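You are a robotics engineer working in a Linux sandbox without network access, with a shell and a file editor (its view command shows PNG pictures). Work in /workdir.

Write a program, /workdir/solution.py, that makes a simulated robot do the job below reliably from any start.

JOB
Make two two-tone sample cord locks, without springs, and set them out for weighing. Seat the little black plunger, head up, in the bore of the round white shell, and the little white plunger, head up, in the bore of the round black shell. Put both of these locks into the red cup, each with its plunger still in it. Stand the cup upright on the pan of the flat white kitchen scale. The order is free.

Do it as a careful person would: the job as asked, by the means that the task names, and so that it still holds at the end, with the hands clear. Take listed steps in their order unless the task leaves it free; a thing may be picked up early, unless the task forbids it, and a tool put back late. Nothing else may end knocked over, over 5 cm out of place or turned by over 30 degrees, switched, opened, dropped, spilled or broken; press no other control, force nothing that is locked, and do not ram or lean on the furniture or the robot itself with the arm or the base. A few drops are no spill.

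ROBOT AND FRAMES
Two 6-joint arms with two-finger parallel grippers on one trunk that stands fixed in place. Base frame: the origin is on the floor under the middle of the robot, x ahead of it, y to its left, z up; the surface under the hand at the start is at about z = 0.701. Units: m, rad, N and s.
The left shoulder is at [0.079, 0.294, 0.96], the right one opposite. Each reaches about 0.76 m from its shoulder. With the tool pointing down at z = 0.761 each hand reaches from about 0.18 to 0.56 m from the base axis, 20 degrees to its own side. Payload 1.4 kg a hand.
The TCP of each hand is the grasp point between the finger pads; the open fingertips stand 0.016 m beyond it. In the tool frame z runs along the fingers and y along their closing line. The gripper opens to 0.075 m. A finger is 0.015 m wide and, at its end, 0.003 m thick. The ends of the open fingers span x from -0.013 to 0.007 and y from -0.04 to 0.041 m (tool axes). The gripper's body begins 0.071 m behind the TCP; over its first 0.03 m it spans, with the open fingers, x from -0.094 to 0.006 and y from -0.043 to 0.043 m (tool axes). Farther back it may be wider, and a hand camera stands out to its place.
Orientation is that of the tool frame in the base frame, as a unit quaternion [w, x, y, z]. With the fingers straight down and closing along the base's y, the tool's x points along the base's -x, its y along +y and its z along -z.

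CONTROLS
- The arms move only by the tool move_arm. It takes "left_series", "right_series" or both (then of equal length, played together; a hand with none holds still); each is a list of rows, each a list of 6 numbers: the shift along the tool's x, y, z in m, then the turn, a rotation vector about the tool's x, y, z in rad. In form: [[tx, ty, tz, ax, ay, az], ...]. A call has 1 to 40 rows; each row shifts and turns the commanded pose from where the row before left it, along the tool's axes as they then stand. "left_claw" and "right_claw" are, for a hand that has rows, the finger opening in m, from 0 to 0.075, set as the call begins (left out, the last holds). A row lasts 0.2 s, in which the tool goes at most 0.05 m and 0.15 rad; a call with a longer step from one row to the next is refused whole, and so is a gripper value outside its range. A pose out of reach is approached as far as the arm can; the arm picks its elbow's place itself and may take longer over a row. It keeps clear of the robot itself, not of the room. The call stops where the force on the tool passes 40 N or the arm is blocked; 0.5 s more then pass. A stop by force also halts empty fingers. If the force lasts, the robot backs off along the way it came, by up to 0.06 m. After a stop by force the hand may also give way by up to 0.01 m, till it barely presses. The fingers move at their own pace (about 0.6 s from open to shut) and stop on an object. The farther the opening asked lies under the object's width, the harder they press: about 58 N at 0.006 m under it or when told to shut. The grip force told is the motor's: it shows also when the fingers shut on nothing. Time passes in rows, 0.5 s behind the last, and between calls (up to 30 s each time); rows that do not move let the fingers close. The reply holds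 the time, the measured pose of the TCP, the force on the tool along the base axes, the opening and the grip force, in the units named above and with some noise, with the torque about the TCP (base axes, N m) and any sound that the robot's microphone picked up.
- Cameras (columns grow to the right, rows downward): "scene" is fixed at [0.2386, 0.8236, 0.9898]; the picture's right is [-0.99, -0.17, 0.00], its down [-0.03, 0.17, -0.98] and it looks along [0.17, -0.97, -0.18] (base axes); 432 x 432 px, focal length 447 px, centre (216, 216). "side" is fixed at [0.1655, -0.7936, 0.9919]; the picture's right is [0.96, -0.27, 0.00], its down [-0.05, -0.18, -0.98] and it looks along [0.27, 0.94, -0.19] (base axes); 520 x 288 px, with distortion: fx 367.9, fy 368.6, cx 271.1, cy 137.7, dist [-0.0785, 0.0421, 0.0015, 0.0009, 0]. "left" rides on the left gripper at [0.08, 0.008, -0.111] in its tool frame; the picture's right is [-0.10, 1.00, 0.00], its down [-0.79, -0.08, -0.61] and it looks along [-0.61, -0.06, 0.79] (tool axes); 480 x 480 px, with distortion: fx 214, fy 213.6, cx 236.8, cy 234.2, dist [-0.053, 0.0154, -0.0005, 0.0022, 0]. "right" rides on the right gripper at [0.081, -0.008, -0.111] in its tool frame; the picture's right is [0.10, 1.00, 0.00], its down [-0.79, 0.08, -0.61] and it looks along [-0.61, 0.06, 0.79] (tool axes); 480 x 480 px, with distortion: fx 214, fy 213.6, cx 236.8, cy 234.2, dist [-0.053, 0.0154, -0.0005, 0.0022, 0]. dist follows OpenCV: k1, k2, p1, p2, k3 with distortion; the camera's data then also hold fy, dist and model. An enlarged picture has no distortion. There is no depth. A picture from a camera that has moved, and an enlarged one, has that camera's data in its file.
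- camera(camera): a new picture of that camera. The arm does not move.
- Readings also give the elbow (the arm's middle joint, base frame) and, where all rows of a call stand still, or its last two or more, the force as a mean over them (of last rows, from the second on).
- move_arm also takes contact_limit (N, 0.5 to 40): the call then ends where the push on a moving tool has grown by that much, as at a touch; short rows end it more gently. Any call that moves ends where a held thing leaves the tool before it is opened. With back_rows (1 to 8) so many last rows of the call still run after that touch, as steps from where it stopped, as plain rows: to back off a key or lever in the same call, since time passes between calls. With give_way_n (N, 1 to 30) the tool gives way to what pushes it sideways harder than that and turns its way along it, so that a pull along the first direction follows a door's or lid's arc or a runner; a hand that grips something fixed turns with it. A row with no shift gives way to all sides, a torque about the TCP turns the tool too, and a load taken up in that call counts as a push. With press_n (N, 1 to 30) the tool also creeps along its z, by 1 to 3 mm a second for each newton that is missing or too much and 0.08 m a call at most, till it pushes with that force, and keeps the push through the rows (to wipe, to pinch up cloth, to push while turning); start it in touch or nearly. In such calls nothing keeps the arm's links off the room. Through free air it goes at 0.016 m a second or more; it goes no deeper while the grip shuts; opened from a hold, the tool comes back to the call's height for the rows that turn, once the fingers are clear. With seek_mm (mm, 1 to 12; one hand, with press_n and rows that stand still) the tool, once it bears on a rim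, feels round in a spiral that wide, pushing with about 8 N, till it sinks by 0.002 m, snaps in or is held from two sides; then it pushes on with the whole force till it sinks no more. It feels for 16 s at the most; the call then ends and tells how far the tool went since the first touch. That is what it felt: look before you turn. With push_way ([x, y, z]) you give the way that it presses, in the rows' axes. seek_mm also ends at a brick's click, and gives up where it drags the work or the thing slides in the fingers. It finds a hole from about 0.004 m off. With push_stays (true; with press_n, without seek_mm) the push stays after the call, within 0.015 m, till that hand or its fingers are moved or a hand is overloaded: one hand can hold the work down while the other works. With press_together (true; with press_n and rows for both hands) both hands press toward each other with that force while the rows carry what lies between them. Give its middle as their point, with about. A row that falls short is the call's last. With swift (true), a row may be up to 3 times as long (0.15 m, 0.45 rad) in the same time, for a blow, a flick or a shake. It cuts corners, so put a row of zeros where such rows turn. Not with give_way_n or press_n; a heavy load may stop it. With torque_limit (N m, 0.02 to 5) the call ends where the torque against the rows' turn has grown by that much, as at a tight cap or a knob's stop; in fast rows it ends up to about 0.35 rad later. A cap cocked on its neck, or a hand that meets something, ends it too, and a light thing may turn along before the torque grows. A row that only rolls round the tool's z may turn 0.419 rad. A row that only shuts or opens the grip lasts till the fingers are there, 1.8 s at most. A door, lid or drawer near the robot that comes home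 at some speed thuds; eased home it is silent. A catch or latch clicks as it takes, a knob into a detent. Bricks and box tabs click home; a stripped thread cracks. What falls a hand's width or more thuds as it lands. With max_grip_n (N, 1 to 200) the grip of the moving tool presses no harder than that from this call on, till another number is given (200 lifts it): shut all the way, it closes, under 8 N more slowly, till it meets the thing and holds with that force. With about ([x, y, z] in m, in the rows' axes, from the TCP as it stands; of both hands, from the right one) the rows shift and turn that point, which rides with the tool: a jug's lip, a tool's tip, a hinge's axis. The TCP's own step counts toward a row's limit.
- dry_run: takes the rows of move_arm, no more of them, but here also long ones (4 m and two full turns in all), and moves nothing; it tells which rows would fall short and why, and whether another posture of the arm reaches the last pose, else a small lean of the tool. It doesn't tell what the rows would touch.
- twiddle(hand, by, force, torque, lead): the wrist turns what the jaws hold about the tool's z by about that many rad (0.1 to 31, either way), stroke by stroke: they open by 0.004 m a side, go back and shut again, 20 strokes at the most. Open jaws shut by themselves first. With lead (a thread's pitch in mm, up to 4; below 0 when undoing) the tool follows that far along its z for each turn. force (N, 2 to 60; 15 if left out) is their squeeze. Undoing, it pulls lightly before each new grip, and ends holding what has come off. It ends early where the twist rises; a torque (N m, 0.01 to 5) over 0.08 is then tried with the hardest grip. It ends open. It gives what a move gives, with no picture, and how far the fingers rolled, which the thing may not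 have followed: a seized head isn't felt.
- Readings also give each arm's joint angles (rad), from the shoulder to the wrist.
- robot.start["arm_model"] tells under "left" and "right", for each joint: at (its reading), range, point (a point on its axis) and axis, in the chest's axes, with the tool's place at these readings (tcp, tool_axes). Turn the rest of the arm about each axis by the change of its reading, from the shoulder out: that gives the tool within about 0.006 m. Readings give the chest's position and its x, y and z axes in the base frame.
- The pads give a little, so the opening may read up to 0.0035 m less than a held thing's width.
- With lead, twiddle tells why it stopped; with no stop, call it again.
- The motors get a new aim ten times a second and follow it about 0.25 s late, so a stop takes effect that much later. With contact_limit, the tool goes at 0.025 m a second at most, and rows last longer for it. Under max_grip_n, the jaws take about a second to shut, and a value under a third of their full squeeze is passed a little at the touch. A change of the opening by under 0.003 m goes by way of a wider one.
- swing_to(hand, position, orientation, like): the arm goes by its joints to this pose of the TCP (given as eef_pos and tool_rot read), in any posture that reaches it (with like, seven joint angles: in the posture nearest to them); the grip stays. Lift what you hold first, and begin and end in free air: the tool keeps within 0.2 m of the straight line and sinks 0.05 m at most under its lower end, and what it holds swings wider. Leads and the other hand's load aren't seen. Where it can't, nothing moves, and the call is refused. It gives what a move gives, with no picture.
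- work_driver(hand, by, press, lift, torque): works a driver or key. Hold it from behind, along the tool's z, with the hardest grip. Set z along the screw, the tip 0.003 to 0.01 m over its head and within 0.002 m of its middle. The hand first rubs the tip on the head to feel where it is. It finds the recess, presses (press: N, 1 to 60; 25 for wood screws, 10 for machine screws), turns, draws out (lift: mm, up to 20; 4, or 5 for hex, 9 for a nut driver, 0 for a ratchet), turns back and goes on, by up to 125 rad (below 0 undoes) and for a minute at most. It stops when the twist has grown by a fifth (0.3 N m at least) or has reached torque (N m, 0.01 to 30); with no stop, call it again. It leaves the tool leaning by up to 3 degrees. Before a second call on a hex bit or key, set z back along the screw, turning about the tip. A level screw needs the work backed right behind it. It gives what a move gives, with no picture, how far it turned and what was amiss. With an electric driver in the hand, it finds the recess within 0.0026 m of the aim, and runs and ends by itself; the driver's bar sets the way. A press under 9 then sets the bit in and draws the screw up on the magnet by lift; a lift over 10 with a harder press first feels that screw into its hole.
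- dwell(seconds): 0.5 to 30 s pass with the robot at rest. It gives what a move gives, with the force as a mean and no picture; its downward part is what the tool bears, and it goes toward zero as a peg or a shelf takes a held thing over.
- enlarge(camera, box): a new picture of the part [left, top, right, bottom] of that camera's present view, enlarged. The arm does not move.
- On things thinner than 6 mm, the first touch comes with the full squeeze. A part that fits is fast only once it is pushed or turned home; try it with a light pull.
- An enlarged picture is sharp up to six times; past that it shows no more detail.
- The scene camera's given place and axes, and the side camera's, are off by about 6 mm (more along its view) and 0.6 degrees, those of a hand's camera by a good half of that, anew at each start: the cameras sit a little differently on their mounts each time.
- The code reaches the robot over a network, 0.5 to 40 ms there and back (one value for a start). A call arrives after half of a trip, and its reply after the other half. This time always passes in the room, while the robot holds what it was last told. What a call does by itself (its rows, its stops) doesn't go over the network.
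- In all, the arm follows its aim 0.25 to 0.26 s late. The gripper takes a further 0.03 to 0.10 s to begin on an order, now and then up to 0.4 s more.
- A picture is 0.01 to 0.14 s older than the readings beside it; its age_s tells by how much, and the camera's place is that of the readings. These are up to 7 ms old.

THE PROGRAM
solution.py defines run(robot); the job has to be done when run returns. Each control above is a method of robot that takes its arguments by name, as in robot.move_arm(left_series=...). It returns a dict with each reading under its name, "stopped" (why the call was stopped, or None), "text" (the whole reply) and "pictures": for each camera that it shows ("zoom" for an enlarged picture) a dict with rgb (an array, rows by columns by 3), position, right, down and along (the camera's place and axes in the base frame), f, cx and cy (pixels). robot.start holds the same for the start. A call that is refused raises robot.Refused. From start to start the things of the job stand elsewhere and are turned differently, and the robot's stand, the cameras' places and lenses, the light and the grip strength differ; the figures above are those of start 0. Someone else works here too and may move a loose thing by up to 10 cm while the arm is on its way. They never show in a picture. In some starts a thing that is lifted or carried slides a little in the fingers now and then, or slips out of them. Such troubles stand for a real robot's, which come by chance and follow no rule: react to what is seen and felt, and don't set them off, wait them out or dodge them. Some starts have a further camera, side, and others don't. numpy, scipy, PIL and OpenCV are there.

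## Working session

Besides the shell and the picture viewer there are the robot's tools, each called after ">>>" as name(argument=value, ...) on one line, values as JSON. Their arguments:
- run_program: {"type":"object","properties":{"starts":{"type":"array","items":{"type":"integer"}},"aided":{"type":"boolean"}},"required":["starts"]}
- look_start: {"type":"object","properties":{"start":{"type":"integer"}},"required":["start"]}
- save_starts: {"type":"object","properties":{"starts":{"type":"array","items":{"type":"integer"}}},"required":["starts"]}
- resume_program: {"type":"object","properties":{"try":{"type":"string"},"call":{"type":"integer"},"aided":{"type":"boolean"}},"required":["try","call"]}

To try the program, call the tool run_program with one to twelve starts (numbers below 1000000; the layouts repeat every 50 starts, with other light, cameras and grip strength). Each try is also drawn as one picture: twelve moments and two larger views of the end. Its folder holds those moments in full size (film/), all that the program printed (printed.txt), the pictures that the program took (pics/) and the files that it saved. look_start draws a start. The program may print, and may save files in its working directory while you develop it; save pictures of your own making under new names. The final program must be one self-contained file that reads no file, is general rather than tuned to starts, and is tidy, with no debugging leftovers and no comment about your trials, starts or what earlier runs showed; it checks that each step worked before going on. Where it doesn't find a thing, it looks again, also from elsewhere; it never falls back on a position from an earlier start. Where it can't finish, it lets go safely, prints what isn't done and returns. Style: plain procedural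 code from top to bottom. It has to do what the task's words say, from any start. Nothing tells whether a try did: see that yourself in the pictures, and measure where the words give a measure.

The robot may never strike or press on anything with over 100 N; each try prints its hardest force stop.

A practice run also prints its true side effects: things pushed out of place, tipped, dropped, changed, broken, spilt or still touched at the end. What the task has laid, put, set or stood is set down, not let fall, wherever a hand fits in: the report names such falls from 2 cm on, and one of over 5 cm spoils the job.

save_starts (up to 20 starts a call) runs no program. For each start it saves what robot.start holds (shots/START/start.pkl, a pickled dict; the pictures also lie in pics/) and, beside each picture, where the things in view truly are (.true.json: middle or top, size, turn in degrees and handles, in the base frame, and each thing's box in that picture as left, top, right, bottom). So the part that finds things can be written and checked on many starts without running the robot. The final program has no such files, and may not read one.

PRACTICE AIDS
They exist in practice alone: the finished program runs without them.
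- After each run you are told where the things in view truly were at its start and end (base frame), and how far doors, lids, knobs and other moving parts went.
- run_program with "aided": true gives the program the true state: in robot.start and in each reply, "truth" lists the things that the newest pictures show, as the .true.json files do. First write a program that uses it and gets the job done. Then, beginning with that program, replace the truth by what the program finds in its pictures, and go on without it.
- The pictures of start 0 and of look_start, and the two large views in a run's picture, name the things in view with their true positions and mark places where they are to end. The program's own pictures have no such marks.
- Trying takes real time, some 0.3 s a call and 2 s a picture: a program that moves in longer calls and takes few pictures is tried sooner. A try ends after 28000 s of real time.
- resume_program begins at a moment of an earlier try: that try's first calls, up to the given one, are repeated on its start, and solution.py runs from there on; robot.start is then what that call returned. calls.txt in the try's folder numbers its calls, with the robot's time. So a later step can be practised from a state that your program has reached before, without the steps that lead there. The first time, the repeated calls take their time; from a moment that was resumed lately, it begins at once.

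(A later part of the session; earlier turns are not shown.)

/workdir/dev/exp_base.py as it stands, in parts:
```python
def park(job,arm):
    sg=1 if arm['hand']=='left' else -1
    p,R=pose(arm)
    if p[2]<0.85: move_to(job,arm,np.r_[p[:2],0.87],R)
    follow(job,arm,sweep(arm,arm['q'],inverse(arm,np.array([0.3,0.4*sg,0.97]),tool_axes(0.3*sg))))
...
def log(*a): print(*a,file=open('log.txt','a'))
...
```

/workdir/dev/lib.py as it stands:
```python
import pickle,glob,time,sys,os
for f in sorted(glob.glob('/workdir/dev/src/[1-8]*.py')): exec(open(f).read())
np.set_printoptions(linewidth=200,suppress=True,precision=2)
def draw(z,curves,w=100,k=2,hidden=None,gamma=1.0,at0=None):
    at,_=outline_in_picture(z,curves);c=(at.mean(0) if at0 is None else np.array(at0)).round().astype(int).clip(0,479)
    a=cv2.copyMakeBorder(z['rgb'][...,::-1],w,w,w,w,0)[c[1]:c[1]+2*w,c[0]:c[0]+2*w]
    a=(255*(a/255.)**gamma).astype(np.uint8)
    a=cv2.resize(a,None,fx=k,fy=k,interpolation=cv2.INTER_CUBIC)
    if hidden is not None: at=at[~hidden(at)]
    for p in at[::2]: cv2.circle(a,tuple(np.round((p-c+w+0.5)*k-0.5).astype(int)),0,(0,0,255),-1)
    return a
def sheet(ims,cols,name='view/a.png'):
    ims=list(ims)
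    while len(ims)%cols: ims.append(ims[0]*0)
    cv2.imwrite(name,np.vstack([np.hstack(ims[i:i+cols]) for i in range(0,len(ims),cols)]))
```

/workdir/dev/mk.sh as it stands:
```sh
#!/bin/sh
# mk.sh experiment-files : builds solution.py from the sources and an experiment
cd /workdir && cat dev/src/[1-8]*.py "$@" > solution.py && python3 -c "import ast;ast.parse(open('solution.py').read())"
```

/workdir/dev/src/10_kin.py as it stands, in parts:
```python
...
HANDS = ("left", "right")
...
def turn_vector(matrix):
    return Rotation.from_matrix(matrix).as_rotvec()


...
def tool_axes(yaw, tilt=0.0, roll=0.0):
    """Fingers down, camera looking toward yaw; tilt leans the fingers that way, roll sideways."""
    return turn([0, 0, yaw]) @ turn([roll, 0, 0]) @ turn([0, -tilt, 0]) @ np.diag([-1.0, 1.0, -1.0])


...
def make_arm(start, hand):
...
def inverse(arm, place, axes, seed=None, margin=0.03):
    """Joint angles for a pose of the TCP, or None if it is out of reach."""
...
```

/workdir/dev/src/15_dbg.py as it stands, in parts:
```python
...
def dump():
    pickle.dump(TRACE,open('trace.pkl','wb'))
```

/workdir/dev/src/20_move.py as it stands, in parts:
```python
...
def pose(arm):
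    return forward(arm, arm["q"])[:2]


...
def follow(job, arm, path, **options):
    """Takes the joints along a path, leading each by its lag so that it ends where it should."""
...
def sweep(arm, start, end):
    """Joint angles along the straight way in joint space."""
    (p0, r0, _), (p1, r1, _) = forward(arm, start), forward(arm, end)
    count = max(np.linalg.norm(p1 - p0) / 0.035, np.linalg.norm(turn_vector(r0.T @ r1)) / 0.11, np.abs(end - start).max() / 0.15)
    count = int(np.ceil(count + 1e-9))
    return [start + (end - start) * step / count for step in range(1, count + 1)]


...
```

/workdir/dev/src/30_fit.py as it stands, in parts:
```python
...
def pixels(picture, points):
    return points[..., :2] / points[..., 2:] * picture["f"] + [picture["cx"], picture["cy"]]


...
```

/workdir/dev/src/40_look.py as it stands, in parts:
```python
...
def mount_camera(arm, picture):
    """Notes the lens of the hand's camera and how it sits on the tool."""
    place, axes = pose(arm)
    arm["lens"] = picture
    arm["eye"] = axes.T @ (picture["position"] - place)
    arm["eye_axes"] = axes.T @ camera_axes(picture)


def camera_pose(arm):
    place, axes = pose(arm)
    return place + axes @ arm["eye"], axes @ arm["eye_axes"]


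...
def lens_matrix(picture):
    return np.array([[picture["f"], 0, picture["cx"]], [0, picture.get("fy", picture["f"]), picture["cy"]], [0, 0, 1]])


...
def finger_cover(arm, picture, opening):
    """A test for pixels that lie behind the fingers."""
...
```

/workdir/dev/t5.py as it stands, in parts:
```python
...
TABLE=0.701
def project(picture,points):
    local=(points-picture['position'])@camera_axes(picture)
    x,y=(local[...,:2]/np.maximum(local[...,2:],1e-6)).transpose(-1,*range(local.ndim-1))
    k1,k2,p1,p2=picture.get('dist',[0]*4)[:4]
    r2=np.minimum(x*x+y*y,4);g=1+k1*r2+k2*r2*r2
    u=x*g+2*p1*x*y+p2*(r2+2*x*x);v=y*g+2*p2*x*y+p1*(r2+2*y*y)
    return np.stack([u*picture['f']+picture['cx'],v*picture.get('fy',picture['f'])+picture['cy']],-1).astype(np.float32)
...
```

View /workdir/view/a.png

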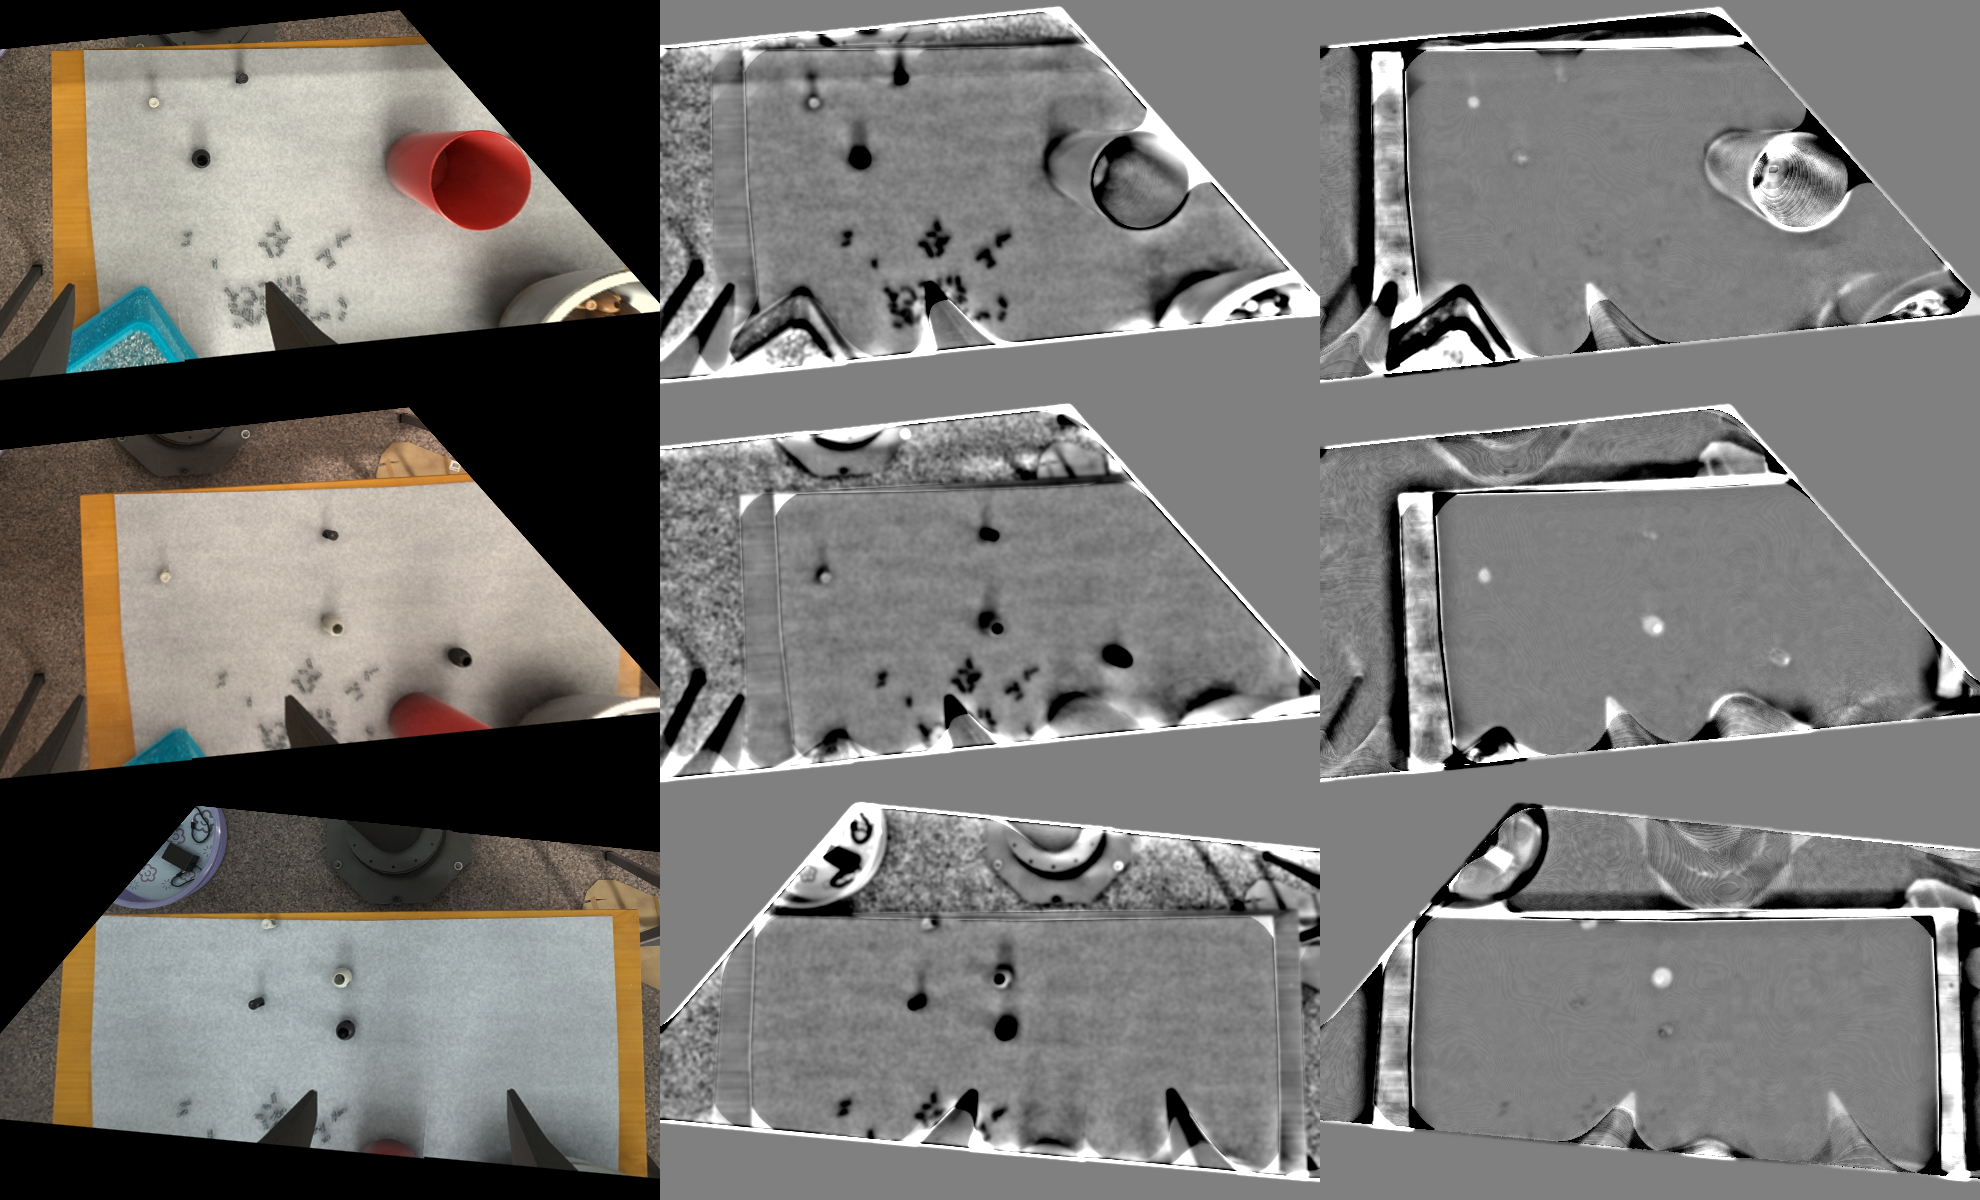

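```bash
cd /workdir; cat > dev/t6.py <<'E'
import sys;A=sys.argv[1:];__name__='x'
exec(open('/workdir/dev/t5.py').read())
CELL=0.002
X,Y=np.meshgrid(np.arange(0.1,0.9,CELL),np.arange(-0.5,0.5,CELL),indexing='ij')
def topv(p,z=TABLE):
    at=project(p,np.dstack([X,Y,X*0+z]))
    seen=(at[...,0]>1)&(at[...,0]<478)&(at[...,1]>1)&(at[...,1]<300)
    return cv2.remap(p['rgb'].astype(np.float32),at[...,0],at[...,1],cv2.INTER_LINEAR,borderMode=cv2.BORDER_REPLICATE),seen
ims=[]
for s,i in [a.split(':') for a in A]:
    e=pickle.load(open(f'runs/022_start{s}/log.pkl','rb'))[int(i)]
    a,seen=topv(e['whole'])
    L=np.log(cv2.GaussianBlur(a,(0,0),0.8)+4);lum=L.mean(2);warm=(L[...,0]+L[...,1])/2-L[...,2];red=L[...,0]-L[...,1]
    grey=seen&(np.abs(warm)<0.3)&(np.abs(red)<0.2);grey&=lum>np.percentile(lum[grey],95)-0.7
    w0,r0=np.median(warm[grey]),np.median(red[grey])
    grad=np.hypot(*np.gradient(cv2.GaussianBlur(lum,(0,0),0.8)))
    g=lambda x:cv2.cvtColor(np.clip(128+x,0,255).astype(np.uint8)*seen,cv2.COLOR_GRAY2BGR)
    m=grey&(np.abs(warm-w0)<0.06)&(np.abs(red-r0)<0.04)&(grad<0.03)
    m=ndimage.binary_opening(m,iterations=2)
    lab,n=ndimage.label(m);ar=ndimage.sum(m,lab,range(n+1));m2=ar[lab]>2500
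    ims+=[a[...,::-1].astype(np.uint8)*seen[...,None],g((warm-w0)*1000),g(grad*4000-128),g(m*80+m2*175-128)]
sheet(ims,4)
E
python3 dev/t6.py 9:1 2:1 31:3 4:1 
```

```text
(no output)
```

View /workdir/view/a.png

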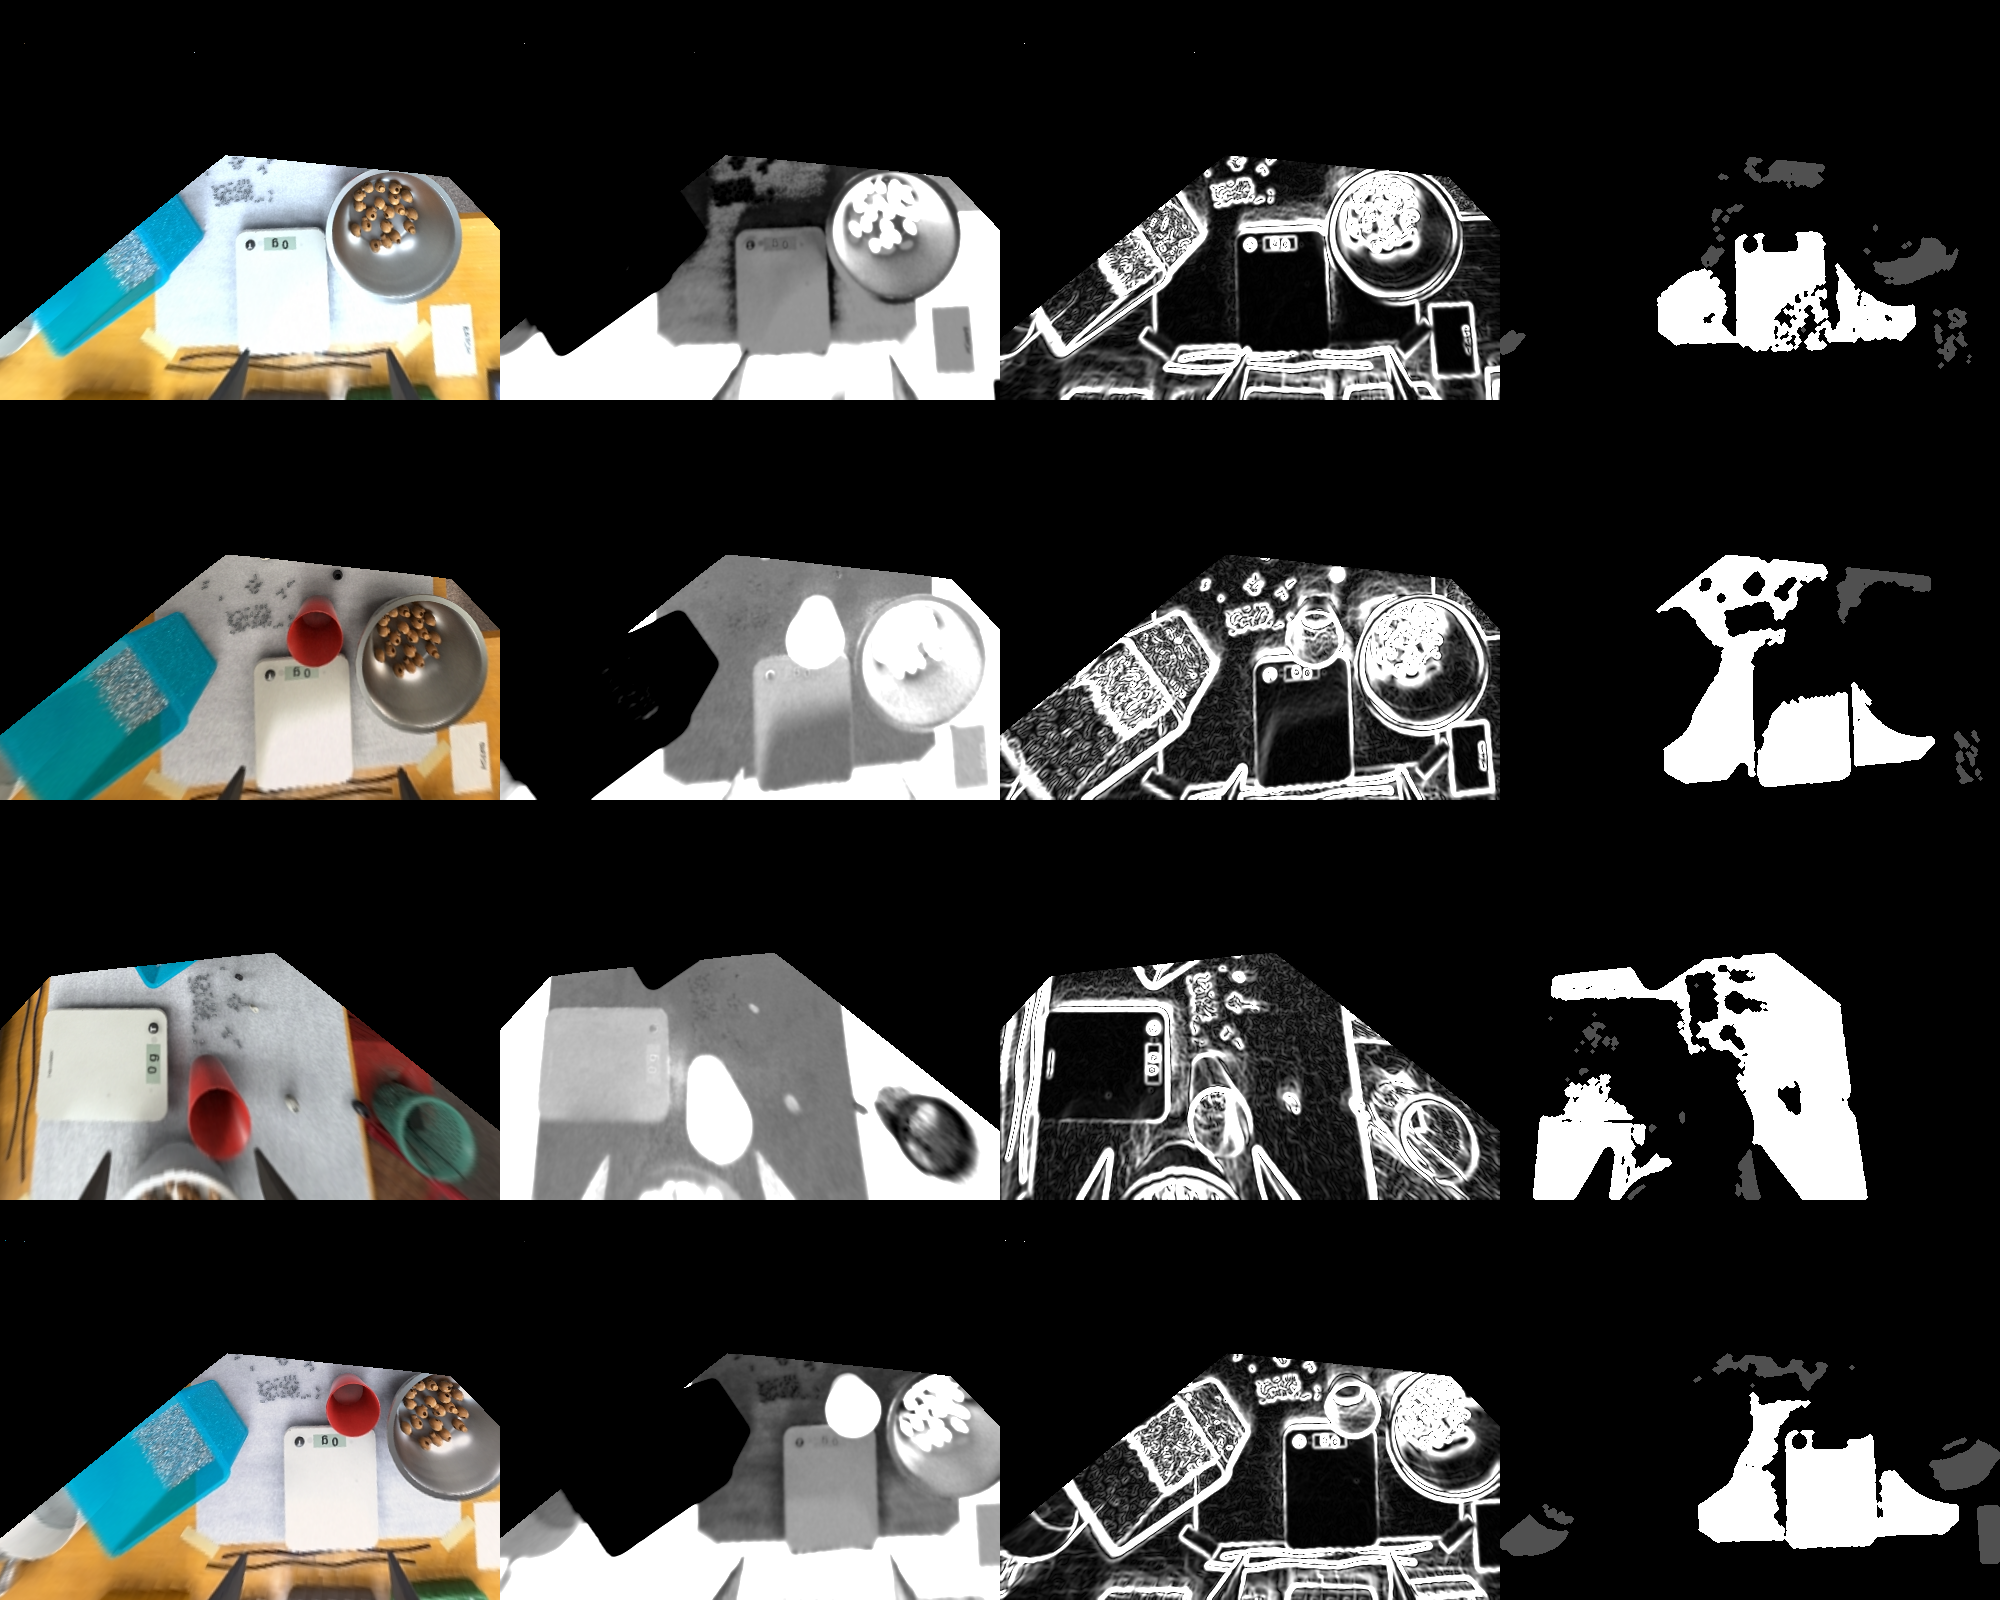

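```bash
cd /workdir; cat > dev/exp_dry.py <<'E'
def run2(robot):
    job={'robot':robot};arms={h:make_arm(robot.start,h) for h in HANDS}
    for h in HANDS: mount_camera(arms[h],robot.start['pictures'][h]);park(job,arms[h])
    arm=arms['left'];D=[]
    z=robot.enlarge(camera='left',box=[0,0,480,300])['pictures']['zoom'];print(z['rgb'].shape,z['f'],z['cx'],z['cy'],list(z))
    z=robot.enlarge(camera='left',box=[60,0,420,240])['pictures']['zoom'];print(z['rgb'].shape,z['f'],z['cx'],z['cy'])
    follow(job,arm,sweep(arm,arm['q'],inverse(arm,np.array([0.36,0.05,0.8]),tool_axes(-0.7,0.2))))
    p0,R0=pose(arm)
    for y in (0.0,0.12):
      for zz in (0.725,0.76,0.80):
        for yaw in (0.3,0,-0.4,-0.8,-1.2,-1.6,-2.0):
            for tilt in (-0.3,0.0,0.2,0.4,0.6,0.8):
                R=tool_axes(yaw,tilt);P=np.array([0.35,y,zz])
                rows=[[*map(float,R0.T@(P-p0)),*map(float,turn_vector(R0.T@R))]]+[[*map(float,R.T@[-0.005,0,0]),0,0,0]]*39
                try: t=robot.dry_run(left_series=rows)['text']
                except robot.Refused as e: t='refused '+str(e)
                D.append((P,yaw,tilt,t))
    pickle.dump((D,arm),open('log.pkl','wb'))
E
dev/mk.sh dev/exp_base.py dev/exp_dry.py
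```

```text
(no output)
```

>>> run_program(starts=[1])

```text
start 1: the program ran to its end; ended at 9 s after 257 calls; force stops 0; side effects: none; picture: runs/023_start1/film.png
truly, at the start (base frame, m): cord lock plunger middle [0.341, -0.04, 0.709], turned -123.0 degrees; shell bore top [0.316, 0.046, 0.702], turned -124.0 degrees; cord lock plunger middle [0.261, -0.028, 0.709], turned -68.0 degrees; shell bore top [0.368, 0.05, 0.702], turned -14.0 degrees; cord lock shell middle [0.368, 0.05, 0.709], turned -14.0 degrees; red cup for rejects middle [0.51, 0.09, 0.734], turned -90.0 degrees; cord lock shell middle [0.316, 0.046, 0.709], turned -124.0 degrees; kitchen scale pan top [0.708, 0.06, 0.719], turned -90.0 degrees; captive push button middle [0.509, 0.251, 0.724], slid to -0.0 (shut 0.0, open 0.003); cord lock middle [0.508, 0.229, 0.718], turned 20.0 degrees; cord lock middle [0.509, 0.251, 0.717], turned -157.0 degrees; cord lock middle [0.513, 0.276, 0.718], turned 151.0 degrees; captive push button middle [0.51, 0.283, 0.717], slid to -0.0 (shut 0.0, open 0.003); cord lock middle [0.523, 0.209, 0.718], turned -3.0 degrees; captive push button middle [0.522, 0.217, 0.716], slid to -0.0 (shut 0.0, open 0.003); cord lock middle [0.532, 0.274, 0.718], turned 180.0 degrees
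truly, at the end (base frame, m): cord lock plunger middle [0.341, -0.04, 0.709], turned -123.0 degrees; shell bore top [0.316, 0.046, 0.702], turned -124.0 degrees; cord lock plunger middle [0.261, -0.028, 0.709], turned -68.0 degrees; shell bore top [0.368, 0.05, 0.702], turned -14.0 degrees; cord lock shell middle [0.368, 0.05, 0.709], turned -14.0 degrees; red cup for rejects middle [0.51, 0.09, 0.734], turned -90.0 degrees; cord lock shell middle [0.316, 0.046, 0.709], turned -124.0 degrees; kitchen scale pan top [0.708, 0.06, 0.719], turned -90.0 degrees; cord lock middle [0.523, 0.209, 0.718], turned -3.0 degrees; cord lock middle [0.508, 0.229, 0.718], turned 20.0 degrees; captive push button middle [0.522, 0.217, 0.716], slid to -0.0 (shut 0.0, open 0.003); cord lock middle [0.541, 0.209, 0.718], turned -14.0 degrees; captive push button middle [0.509, 0.251, 0.724], slid to -0.0 (shut 0.0, open 0.003); captive push button middle [0.543, 0.216, 0.716], slid to -0.0 (shut 0.0, open 0.003); cord lock middle [0.509, 0.251, 0.717], turned -157.0 degrees; kitchen scale tare button middle [0.604, 0.005, 0.72], slid to -0.0 (shut 0.0, open 0.002)
truly, parts that move: captive push button slides from 0 (shut) to 3 (open) mm: -0 at the start, -0 to -0 on the way, -0 at the end; kitchen scale tare button slides from 0 (shut) to 2 (open) mm: -0 at the start, -0 to -0 on the way, -0 at the end
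(480, 480, 3) 204.4 238.6 248.5 ['position', 'right', 'down', 'along', 'f', 'cx', 'cy', 'age_s', 'rgb']
(480, 480, 3) 273.3 237.9 332.1
```

```bash
cd /workdir; python3 -c "
import pickle
D,arm=pickle.load(open('runs/023_start1/log.pkl','rb'))
for i in (7,20,33,100): print(D[i][:3],D[i][3][:900],'\n')
print(arm['range'],arm['points'],arm['axes'],arm['tcp'],arm['at'])
"
```

```text
(array([0.35 , 0.   , 0.725]), 0, 0.0) left hand would fall short: row 19, 20, 21, 22, 23, 24, 25, 26, 27, 28, 29, 30, 31, 32, 33, 34, 35, 36, 37, 38, 39, 40 (row 19: the arm would meet the robot's body; short by 0.007 m and 0.0 rad; no clear posture reaches the last pose from here) 

(array([0.35 , 0.   , 0.725]), -0.8, 0.2) left hand would fall short: row 22, 23, 24, 25, 26, 27, 28, 29, 30, 31, 32, 33, 34, 35, 36, 37, 38, 39, 40 (row 22: the arm would meet the robot's body; short by 0.006 m and 0.0 rad; no clear posture reaches the last pose from here) 

(array([0.35 , 0.   , 0.725]), -1.6, 0.4) left hand would fall short: row 26, 27, 28, 29, 30, 31, 32, 33, 34, 35, 36, 37, 38, 39, 40 (row 26: the arm would meet the robot's body; short by 0.005 m and 0.0 rad; no clear posture reaches the last pose from here) 

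(array([0.35, 0.  , 0.8 ]), -0.4, 0.6) left hand would fall short: row 11, 12, 13, 14, 15, 16, 17, 18, 19, 20, 21, 22, 23, 24, 25, 26, 27, 28, 29, 30, 31, 32, 33, 34, 35, 36, 37, 38, 39, 40 (row 11: the arm would meet the robot's body; short by 0.007 m and 0.0 rad; no clear posture reaches the last pose from here) 

[[-2.58309  3.01942]
 [-1.53589  2.05949]
 [ 0.03491  3.05433]
 [-1.53589  1.53589]
 [ 0.03491  3.10669]
 [-2.05949  2.05949]] [[0.0601 0.3001 0.919 ]
 [0.0796 0.2955 0.9599]
 [0.1219 0.2854 1.2203]
 [0.3662 0.2276 1.244 ]
 [0.4049 0.2185 1.1701]
 [0.3665 0.2272 1.1347]] [[ 0.00000000e+00  0.00000000e+00 -1.00000000e+00]
 [ 2.30399105e-01  9.73096220e-01  0.00000000e+00]
 [ 2.30399105e-01  9.73096220e-01  0.00000000e+00]
 [ 2.30399105e-01  9.73096220e-01  0.00000000e+00]
 [ 9.73092405e-01 -2.30398202e-01  2.79997815e-03]
 [-6.99970206e-04  9.19960843e-03  9.99957438e-01]] [0.3225 0.226  1.0037] [0.23248 0.16546 1.55142 1.42192 1.5619  0.23195]
```

```bash
cd /workdir; cat > dev/t7.py <<'E'
exec(open('/workdir/dev/lib.py').read())
import re
D,arm=pickle.load(open('runs/023_start1/log.pkl','rb'))
S=[]
for P,yaw,tilt,t in D:
    m=re.search(r'\(row (\d+): ([^;]*); short by ([\d.]+)',t)
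    x=0.35-0.005*(int(m.group(1))-1)+float(m.group(3)) if m else 0.155
    S.append((P[1],P[2],yaw,tilt,x,bool(m and 'body' in m.group(2)),m.group(2) if m else ''))
for y in (0,0.12):
  for z in (0.725,0.8):
    print(y,z)
    for yaw in (0.3,0,-0.4,-0.8,-1.2,-1.6,-2.0):
        print(' %4.1f'%yaw,' '.join('%3d%s'%(1000*s[4],' ' if s[5] else '*') for s in S if s[:3]==(y,z,yaw)))
print(set(s[6] for s in S))
pickle.dump(S,open('dev/keep.pkl','wb'))
E
python3 dev/t7.py
```

```text
0 0.725
  0.3 222  266  288  304  278  278 
  0.0 222  267  290  305  282  285 
 -0.4 217  259  278  294  270  276 
 -0.8 204  237  251  263  244  253 
 -1.2 190  203  215  221  226  231 
 -1.6 203  211  229  229  228  228 
 -2.0 229  239  252  246  240  230 
0 0.8
  0.3 184  189  201  285  315  321 
  0.0 173  172  184  290  318  323 
 -0.4 186  194  205  277  307  312 
 -0.8 203  214  219  251  271  276 
 -1.2 219  226  230  235  238  242 
 -1.6 230  230  227  227  227  227 
 -2.0 266  260  246  232  225  218 
0.12 0.725
  0.3 222  266  287  304  279  278 
  0.0 222  266  289  305  283  285 
 -0.4 216  257  277  294  270  274 
 -0.8 204  236  251  263  244  253 
 -1.2 190  201  215  221  226  231 
 -1.6 203  211  228  228  228  227 
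 -2.0 228  239  253  246  239  230 
0.12 0.8
  0.3 184  188  200  283  315  321 
  0.0 173  172  184  289  317  323 
 -0.4 186  194  205  276  306  311 
 -0.8 203  214  221  250  271  276 
 -1.2 219  226  230  235  238  241 
 -1.6 230  230  227  227  226  226 
 -2.0 266  259  246  231  224  218 
{"the arm would meet the robot's body"}
```

```bash
cd /workdir; cat > dev/t8.py <<'E'
exec(open('/workdir/dev/lib.py').read())
from scipy.optimize import least_squares
S=[s for s in pickle.load(open('dev/keep.pkl','rb')) if s[0]==0]
Rs=np.array([tool_axes(s[2],s[3]) for s in S]);Z=np.array([s[1] for s in S]);Xb=np.array([s[4] for s in S])
def pred(v):
    xb,z0,z1=v[:3];sp=v[3:].reshape(-1,4)
    sp=np.vstack([sp,sp[1:]*[1,-1,1,1]])
    c=np.einsum('nij,kj->nki',Rs,sp[:,:3]);z=c[...,2]+Z[:,None]
    dz=np.maximum(0,np.maximum(z0-z,z-z1));r=sp[:,3]
    reach=np.where(dz<r,np.sqrt(np.maximum(r*r-dz*dz,0)),-(dz-r)*8)
    return (xb+reach-c[...,0]).max(1)
best=None;rng=np.random.default_rng(0)
for k in range(60):
    v0=np.r_[0.15,0.82,0.89, 0.085,0.008,-0.115,0.035, 0.0,0.04,-0.085,0.025, -0.08,0.04,-0.085,0.025, -0.045,0,-0.15,0.04, 0,0,0,0.02, -0.04,0.01,-0.04,0.03]
    v=v0+rng.normal(0,0.008,len(v0))
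    r=least_squares(lambda v:np.r_[pred(v)-Xb,0.05*(v-v0)],v,loss='soft_l1',f_scale=0.003,max_nfev=100)
    if best is None or r.cost<best.cost: best=r
print(best.x[:3]*1000);print(best.x[3:].reshape(-1,4)*1000);e=1000*(pred(best.x)-Xb);print(e.std(),np.percentile(e,[0,5,50,95,100]))
E
python3 dev/t8.py
```

```text
[158.37 785.91 868.47]
[[ 100.37    2.51 -126.99    8.29]
 [   4.72   61.37  -49.61    9.53]
 [ -89.05   66.57  -55.63    3.17]
 [ -22.31    0.39 -130.75   46.47]
 [  -3.1   -36.63    1.42   17.27]
 [ -52.33   17.55  -35.9    42.13]]
2.233569760707664 [-8.14 -4.29  0.12  3.65  6.52]
```

```bash
cd /workdir
cat > dev/src/50_scene.py <<'E'


# ---------------------------------------------------------------- finding things in wide pictures

CELL = 0.002
CORNER = np.array([0.1, -0.5])
GRID = CORNER + CELL * np.stack(np.mgrid[:400, :500], axis=-1)


def top_view(picture, height):
    """A wide picture's colours (as logarithms) on a level plane, and which cells it shows."""
    local = (np.dstack([GRID, np.full(GRID.shape[:2], TABLE + height)]) - picture["eye"]) @ picture["axes"]
    local[..., 2] = np.maximum(local[..., 2], 1e-3)
    at = pixels(picture, local).astype(np.float32)
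    colour = cv2.remap(cv2.GaussianBlur(picture["rgb"].astype(np.float32), (0, 0), 0.5), at[..., 0], at[..., 1],
                       cv2.INTER_LINEAR, borderMode=cv2.BORDER_REPLICATE)
    seen = cv2.remap(picture["open"].astype(np.uint8), at[..., 0], at[..., 1], cv2.INTER_NEAREST) > 0
    return np.log(colour + 4), seen


def shades(colour):
    """Brightness, warmth and redness."""
    red, green, blue = np.moveaxis(colour, -1, 0)
    return (red + green + blue) / 3, (red + green) / 2 - blue, red - green


def disc(radius):
    size = 2 * int(round(radius / CELL)) + 1
    return cv2.getStructuringElement(cv2.MORPH_ELLIPSE, (size, size))


def greyish(colour, seen):
    """The cells that are light and grey, as the mat is."""
    light, warmth, redness = shades(colour)
    grey = seen & (np.abs(warmth) < 0.35) & (np.abs(redness) < 0.25)
    return grey & (light > np.percentile(light[grey], 90) - 0.75) if grey.any() else grey


def small_blobs(picture):
    """Places of small black or white things on the mat: (clearness, colour, place)."""
    colour, seen = top_view(picture, 0.008)
    colour = cv2.GaussianBlur(colour, (0, 0), 0.6)
    grey = greyish(colour, seen)
    blobs = []
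    for name in ("black", "white"):
        level = shades(colour)[0 if name == "black" else 1] * (-1 if name == "black" else 1)
        peaks = cv2.morphologyEx(level, cv2.MORPH_OPEN, disc(0.002))
        if name == "white":
            peaks = np.where(cv2.erode(grey.astype(np.uint8), disc(0.002)) > 0, peaks, -1)
        for row, column in np.argwhere(seen & (peaks == cv2.dilate(peaks, disc(0.008)))):
            pass
    return blobs
E
cat > dev/t9.py <<'E'
exec(open('/workdir/dev/lib.py').read())
TABLE=0.701
def wide(e):
    p=dict(e['whole']);K=lens_matrix(p);K2=K.copy();K2[1,1]=K2[0,0]=p['f']*0.955
    rgb=cv2.undistort(p['rgb'],K,np.array(p['dist']),None,K2)
    p=dict(rgb=rgb,f=K2[0,0],cx=p['cx'],cy=p['cy']);p['eye'],p['axes']=camera_pose(e['arm'])
    v,u=np.mgrid[:480,:480];hid=finger_cover(e['arm'],p,0.075)(np.c_[u.ravel(),v.ravel()]).reshape(480,480)
    p['open']=~ndimage.binary_dilation(hid,iterations=8)&(v<290)&(rgb.max(2)>0);p['open']=ndimage.binary_erosion(p['open'],iterations=2)
    return p
V={}
for f in sorted(glob.glob('runs/022_*/log.pkl')):
    s=int(f.split('start')[1].split('/')[0]);V[s]=[wide(e) for e in pickle.load(open(f,'rb'))]
pickle.dump(V,open('dev/views.pkl','wb'))
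print(V.keys())
E
python3 dev/t9.py; python3 - <<'E'
exec(open('/workdir/dev/lib.py').read())
V=pickle.load(open('dev/views.pkl','rb'));TABLE=0.701
L=pickle.load(open('dev/layouts.pkl','rb'))
ims=[]
for s in (1,4,6,7,8,9,27,31):
  for t in L[s]:
    if t['name'] in('cord lock plunger','cord lock shell'):
        best=None
        for p in V[s]:
            l=(np.array(t['centre'])-p['eye'])@p['axes'];u,v=pixels(p,l).round().astype(int)
            if 5<u<475 and 5<v<475 and p['open'][v,u] and (best is None or np.linalg.norm(l)<best[0]): best=(np.linalg.norm(l),p)
        c,seen=top_view(best[1],0.008);i,j=((np.array(t['centre'][:2])-CORNER)/CELL).round().astype(int)
        a=(np.exp(c[i-20:i+20,j-20:j+20,::-1])-4).clip(0,255).astype(np.uint8)
        w=shades(c[i-20:i+20,j-20:j+20])[1];w=np.clip(128+(w-np.median(w))*1000,0,255).astype(np.uint8)
        ims.append(cv2.resize(np.hstack([a,cv2.cvtColor(w,cv2.COLOR_GRAY2BGR)]),None,fx=3,fy=3,interpolation=cv2.INTER_NEAREST))
sheet(ims,4)
E
```

```text
dict_keys([0, 1, 2, 27, 3, 31, 4, 5, 6, 7, 8, 9])
```

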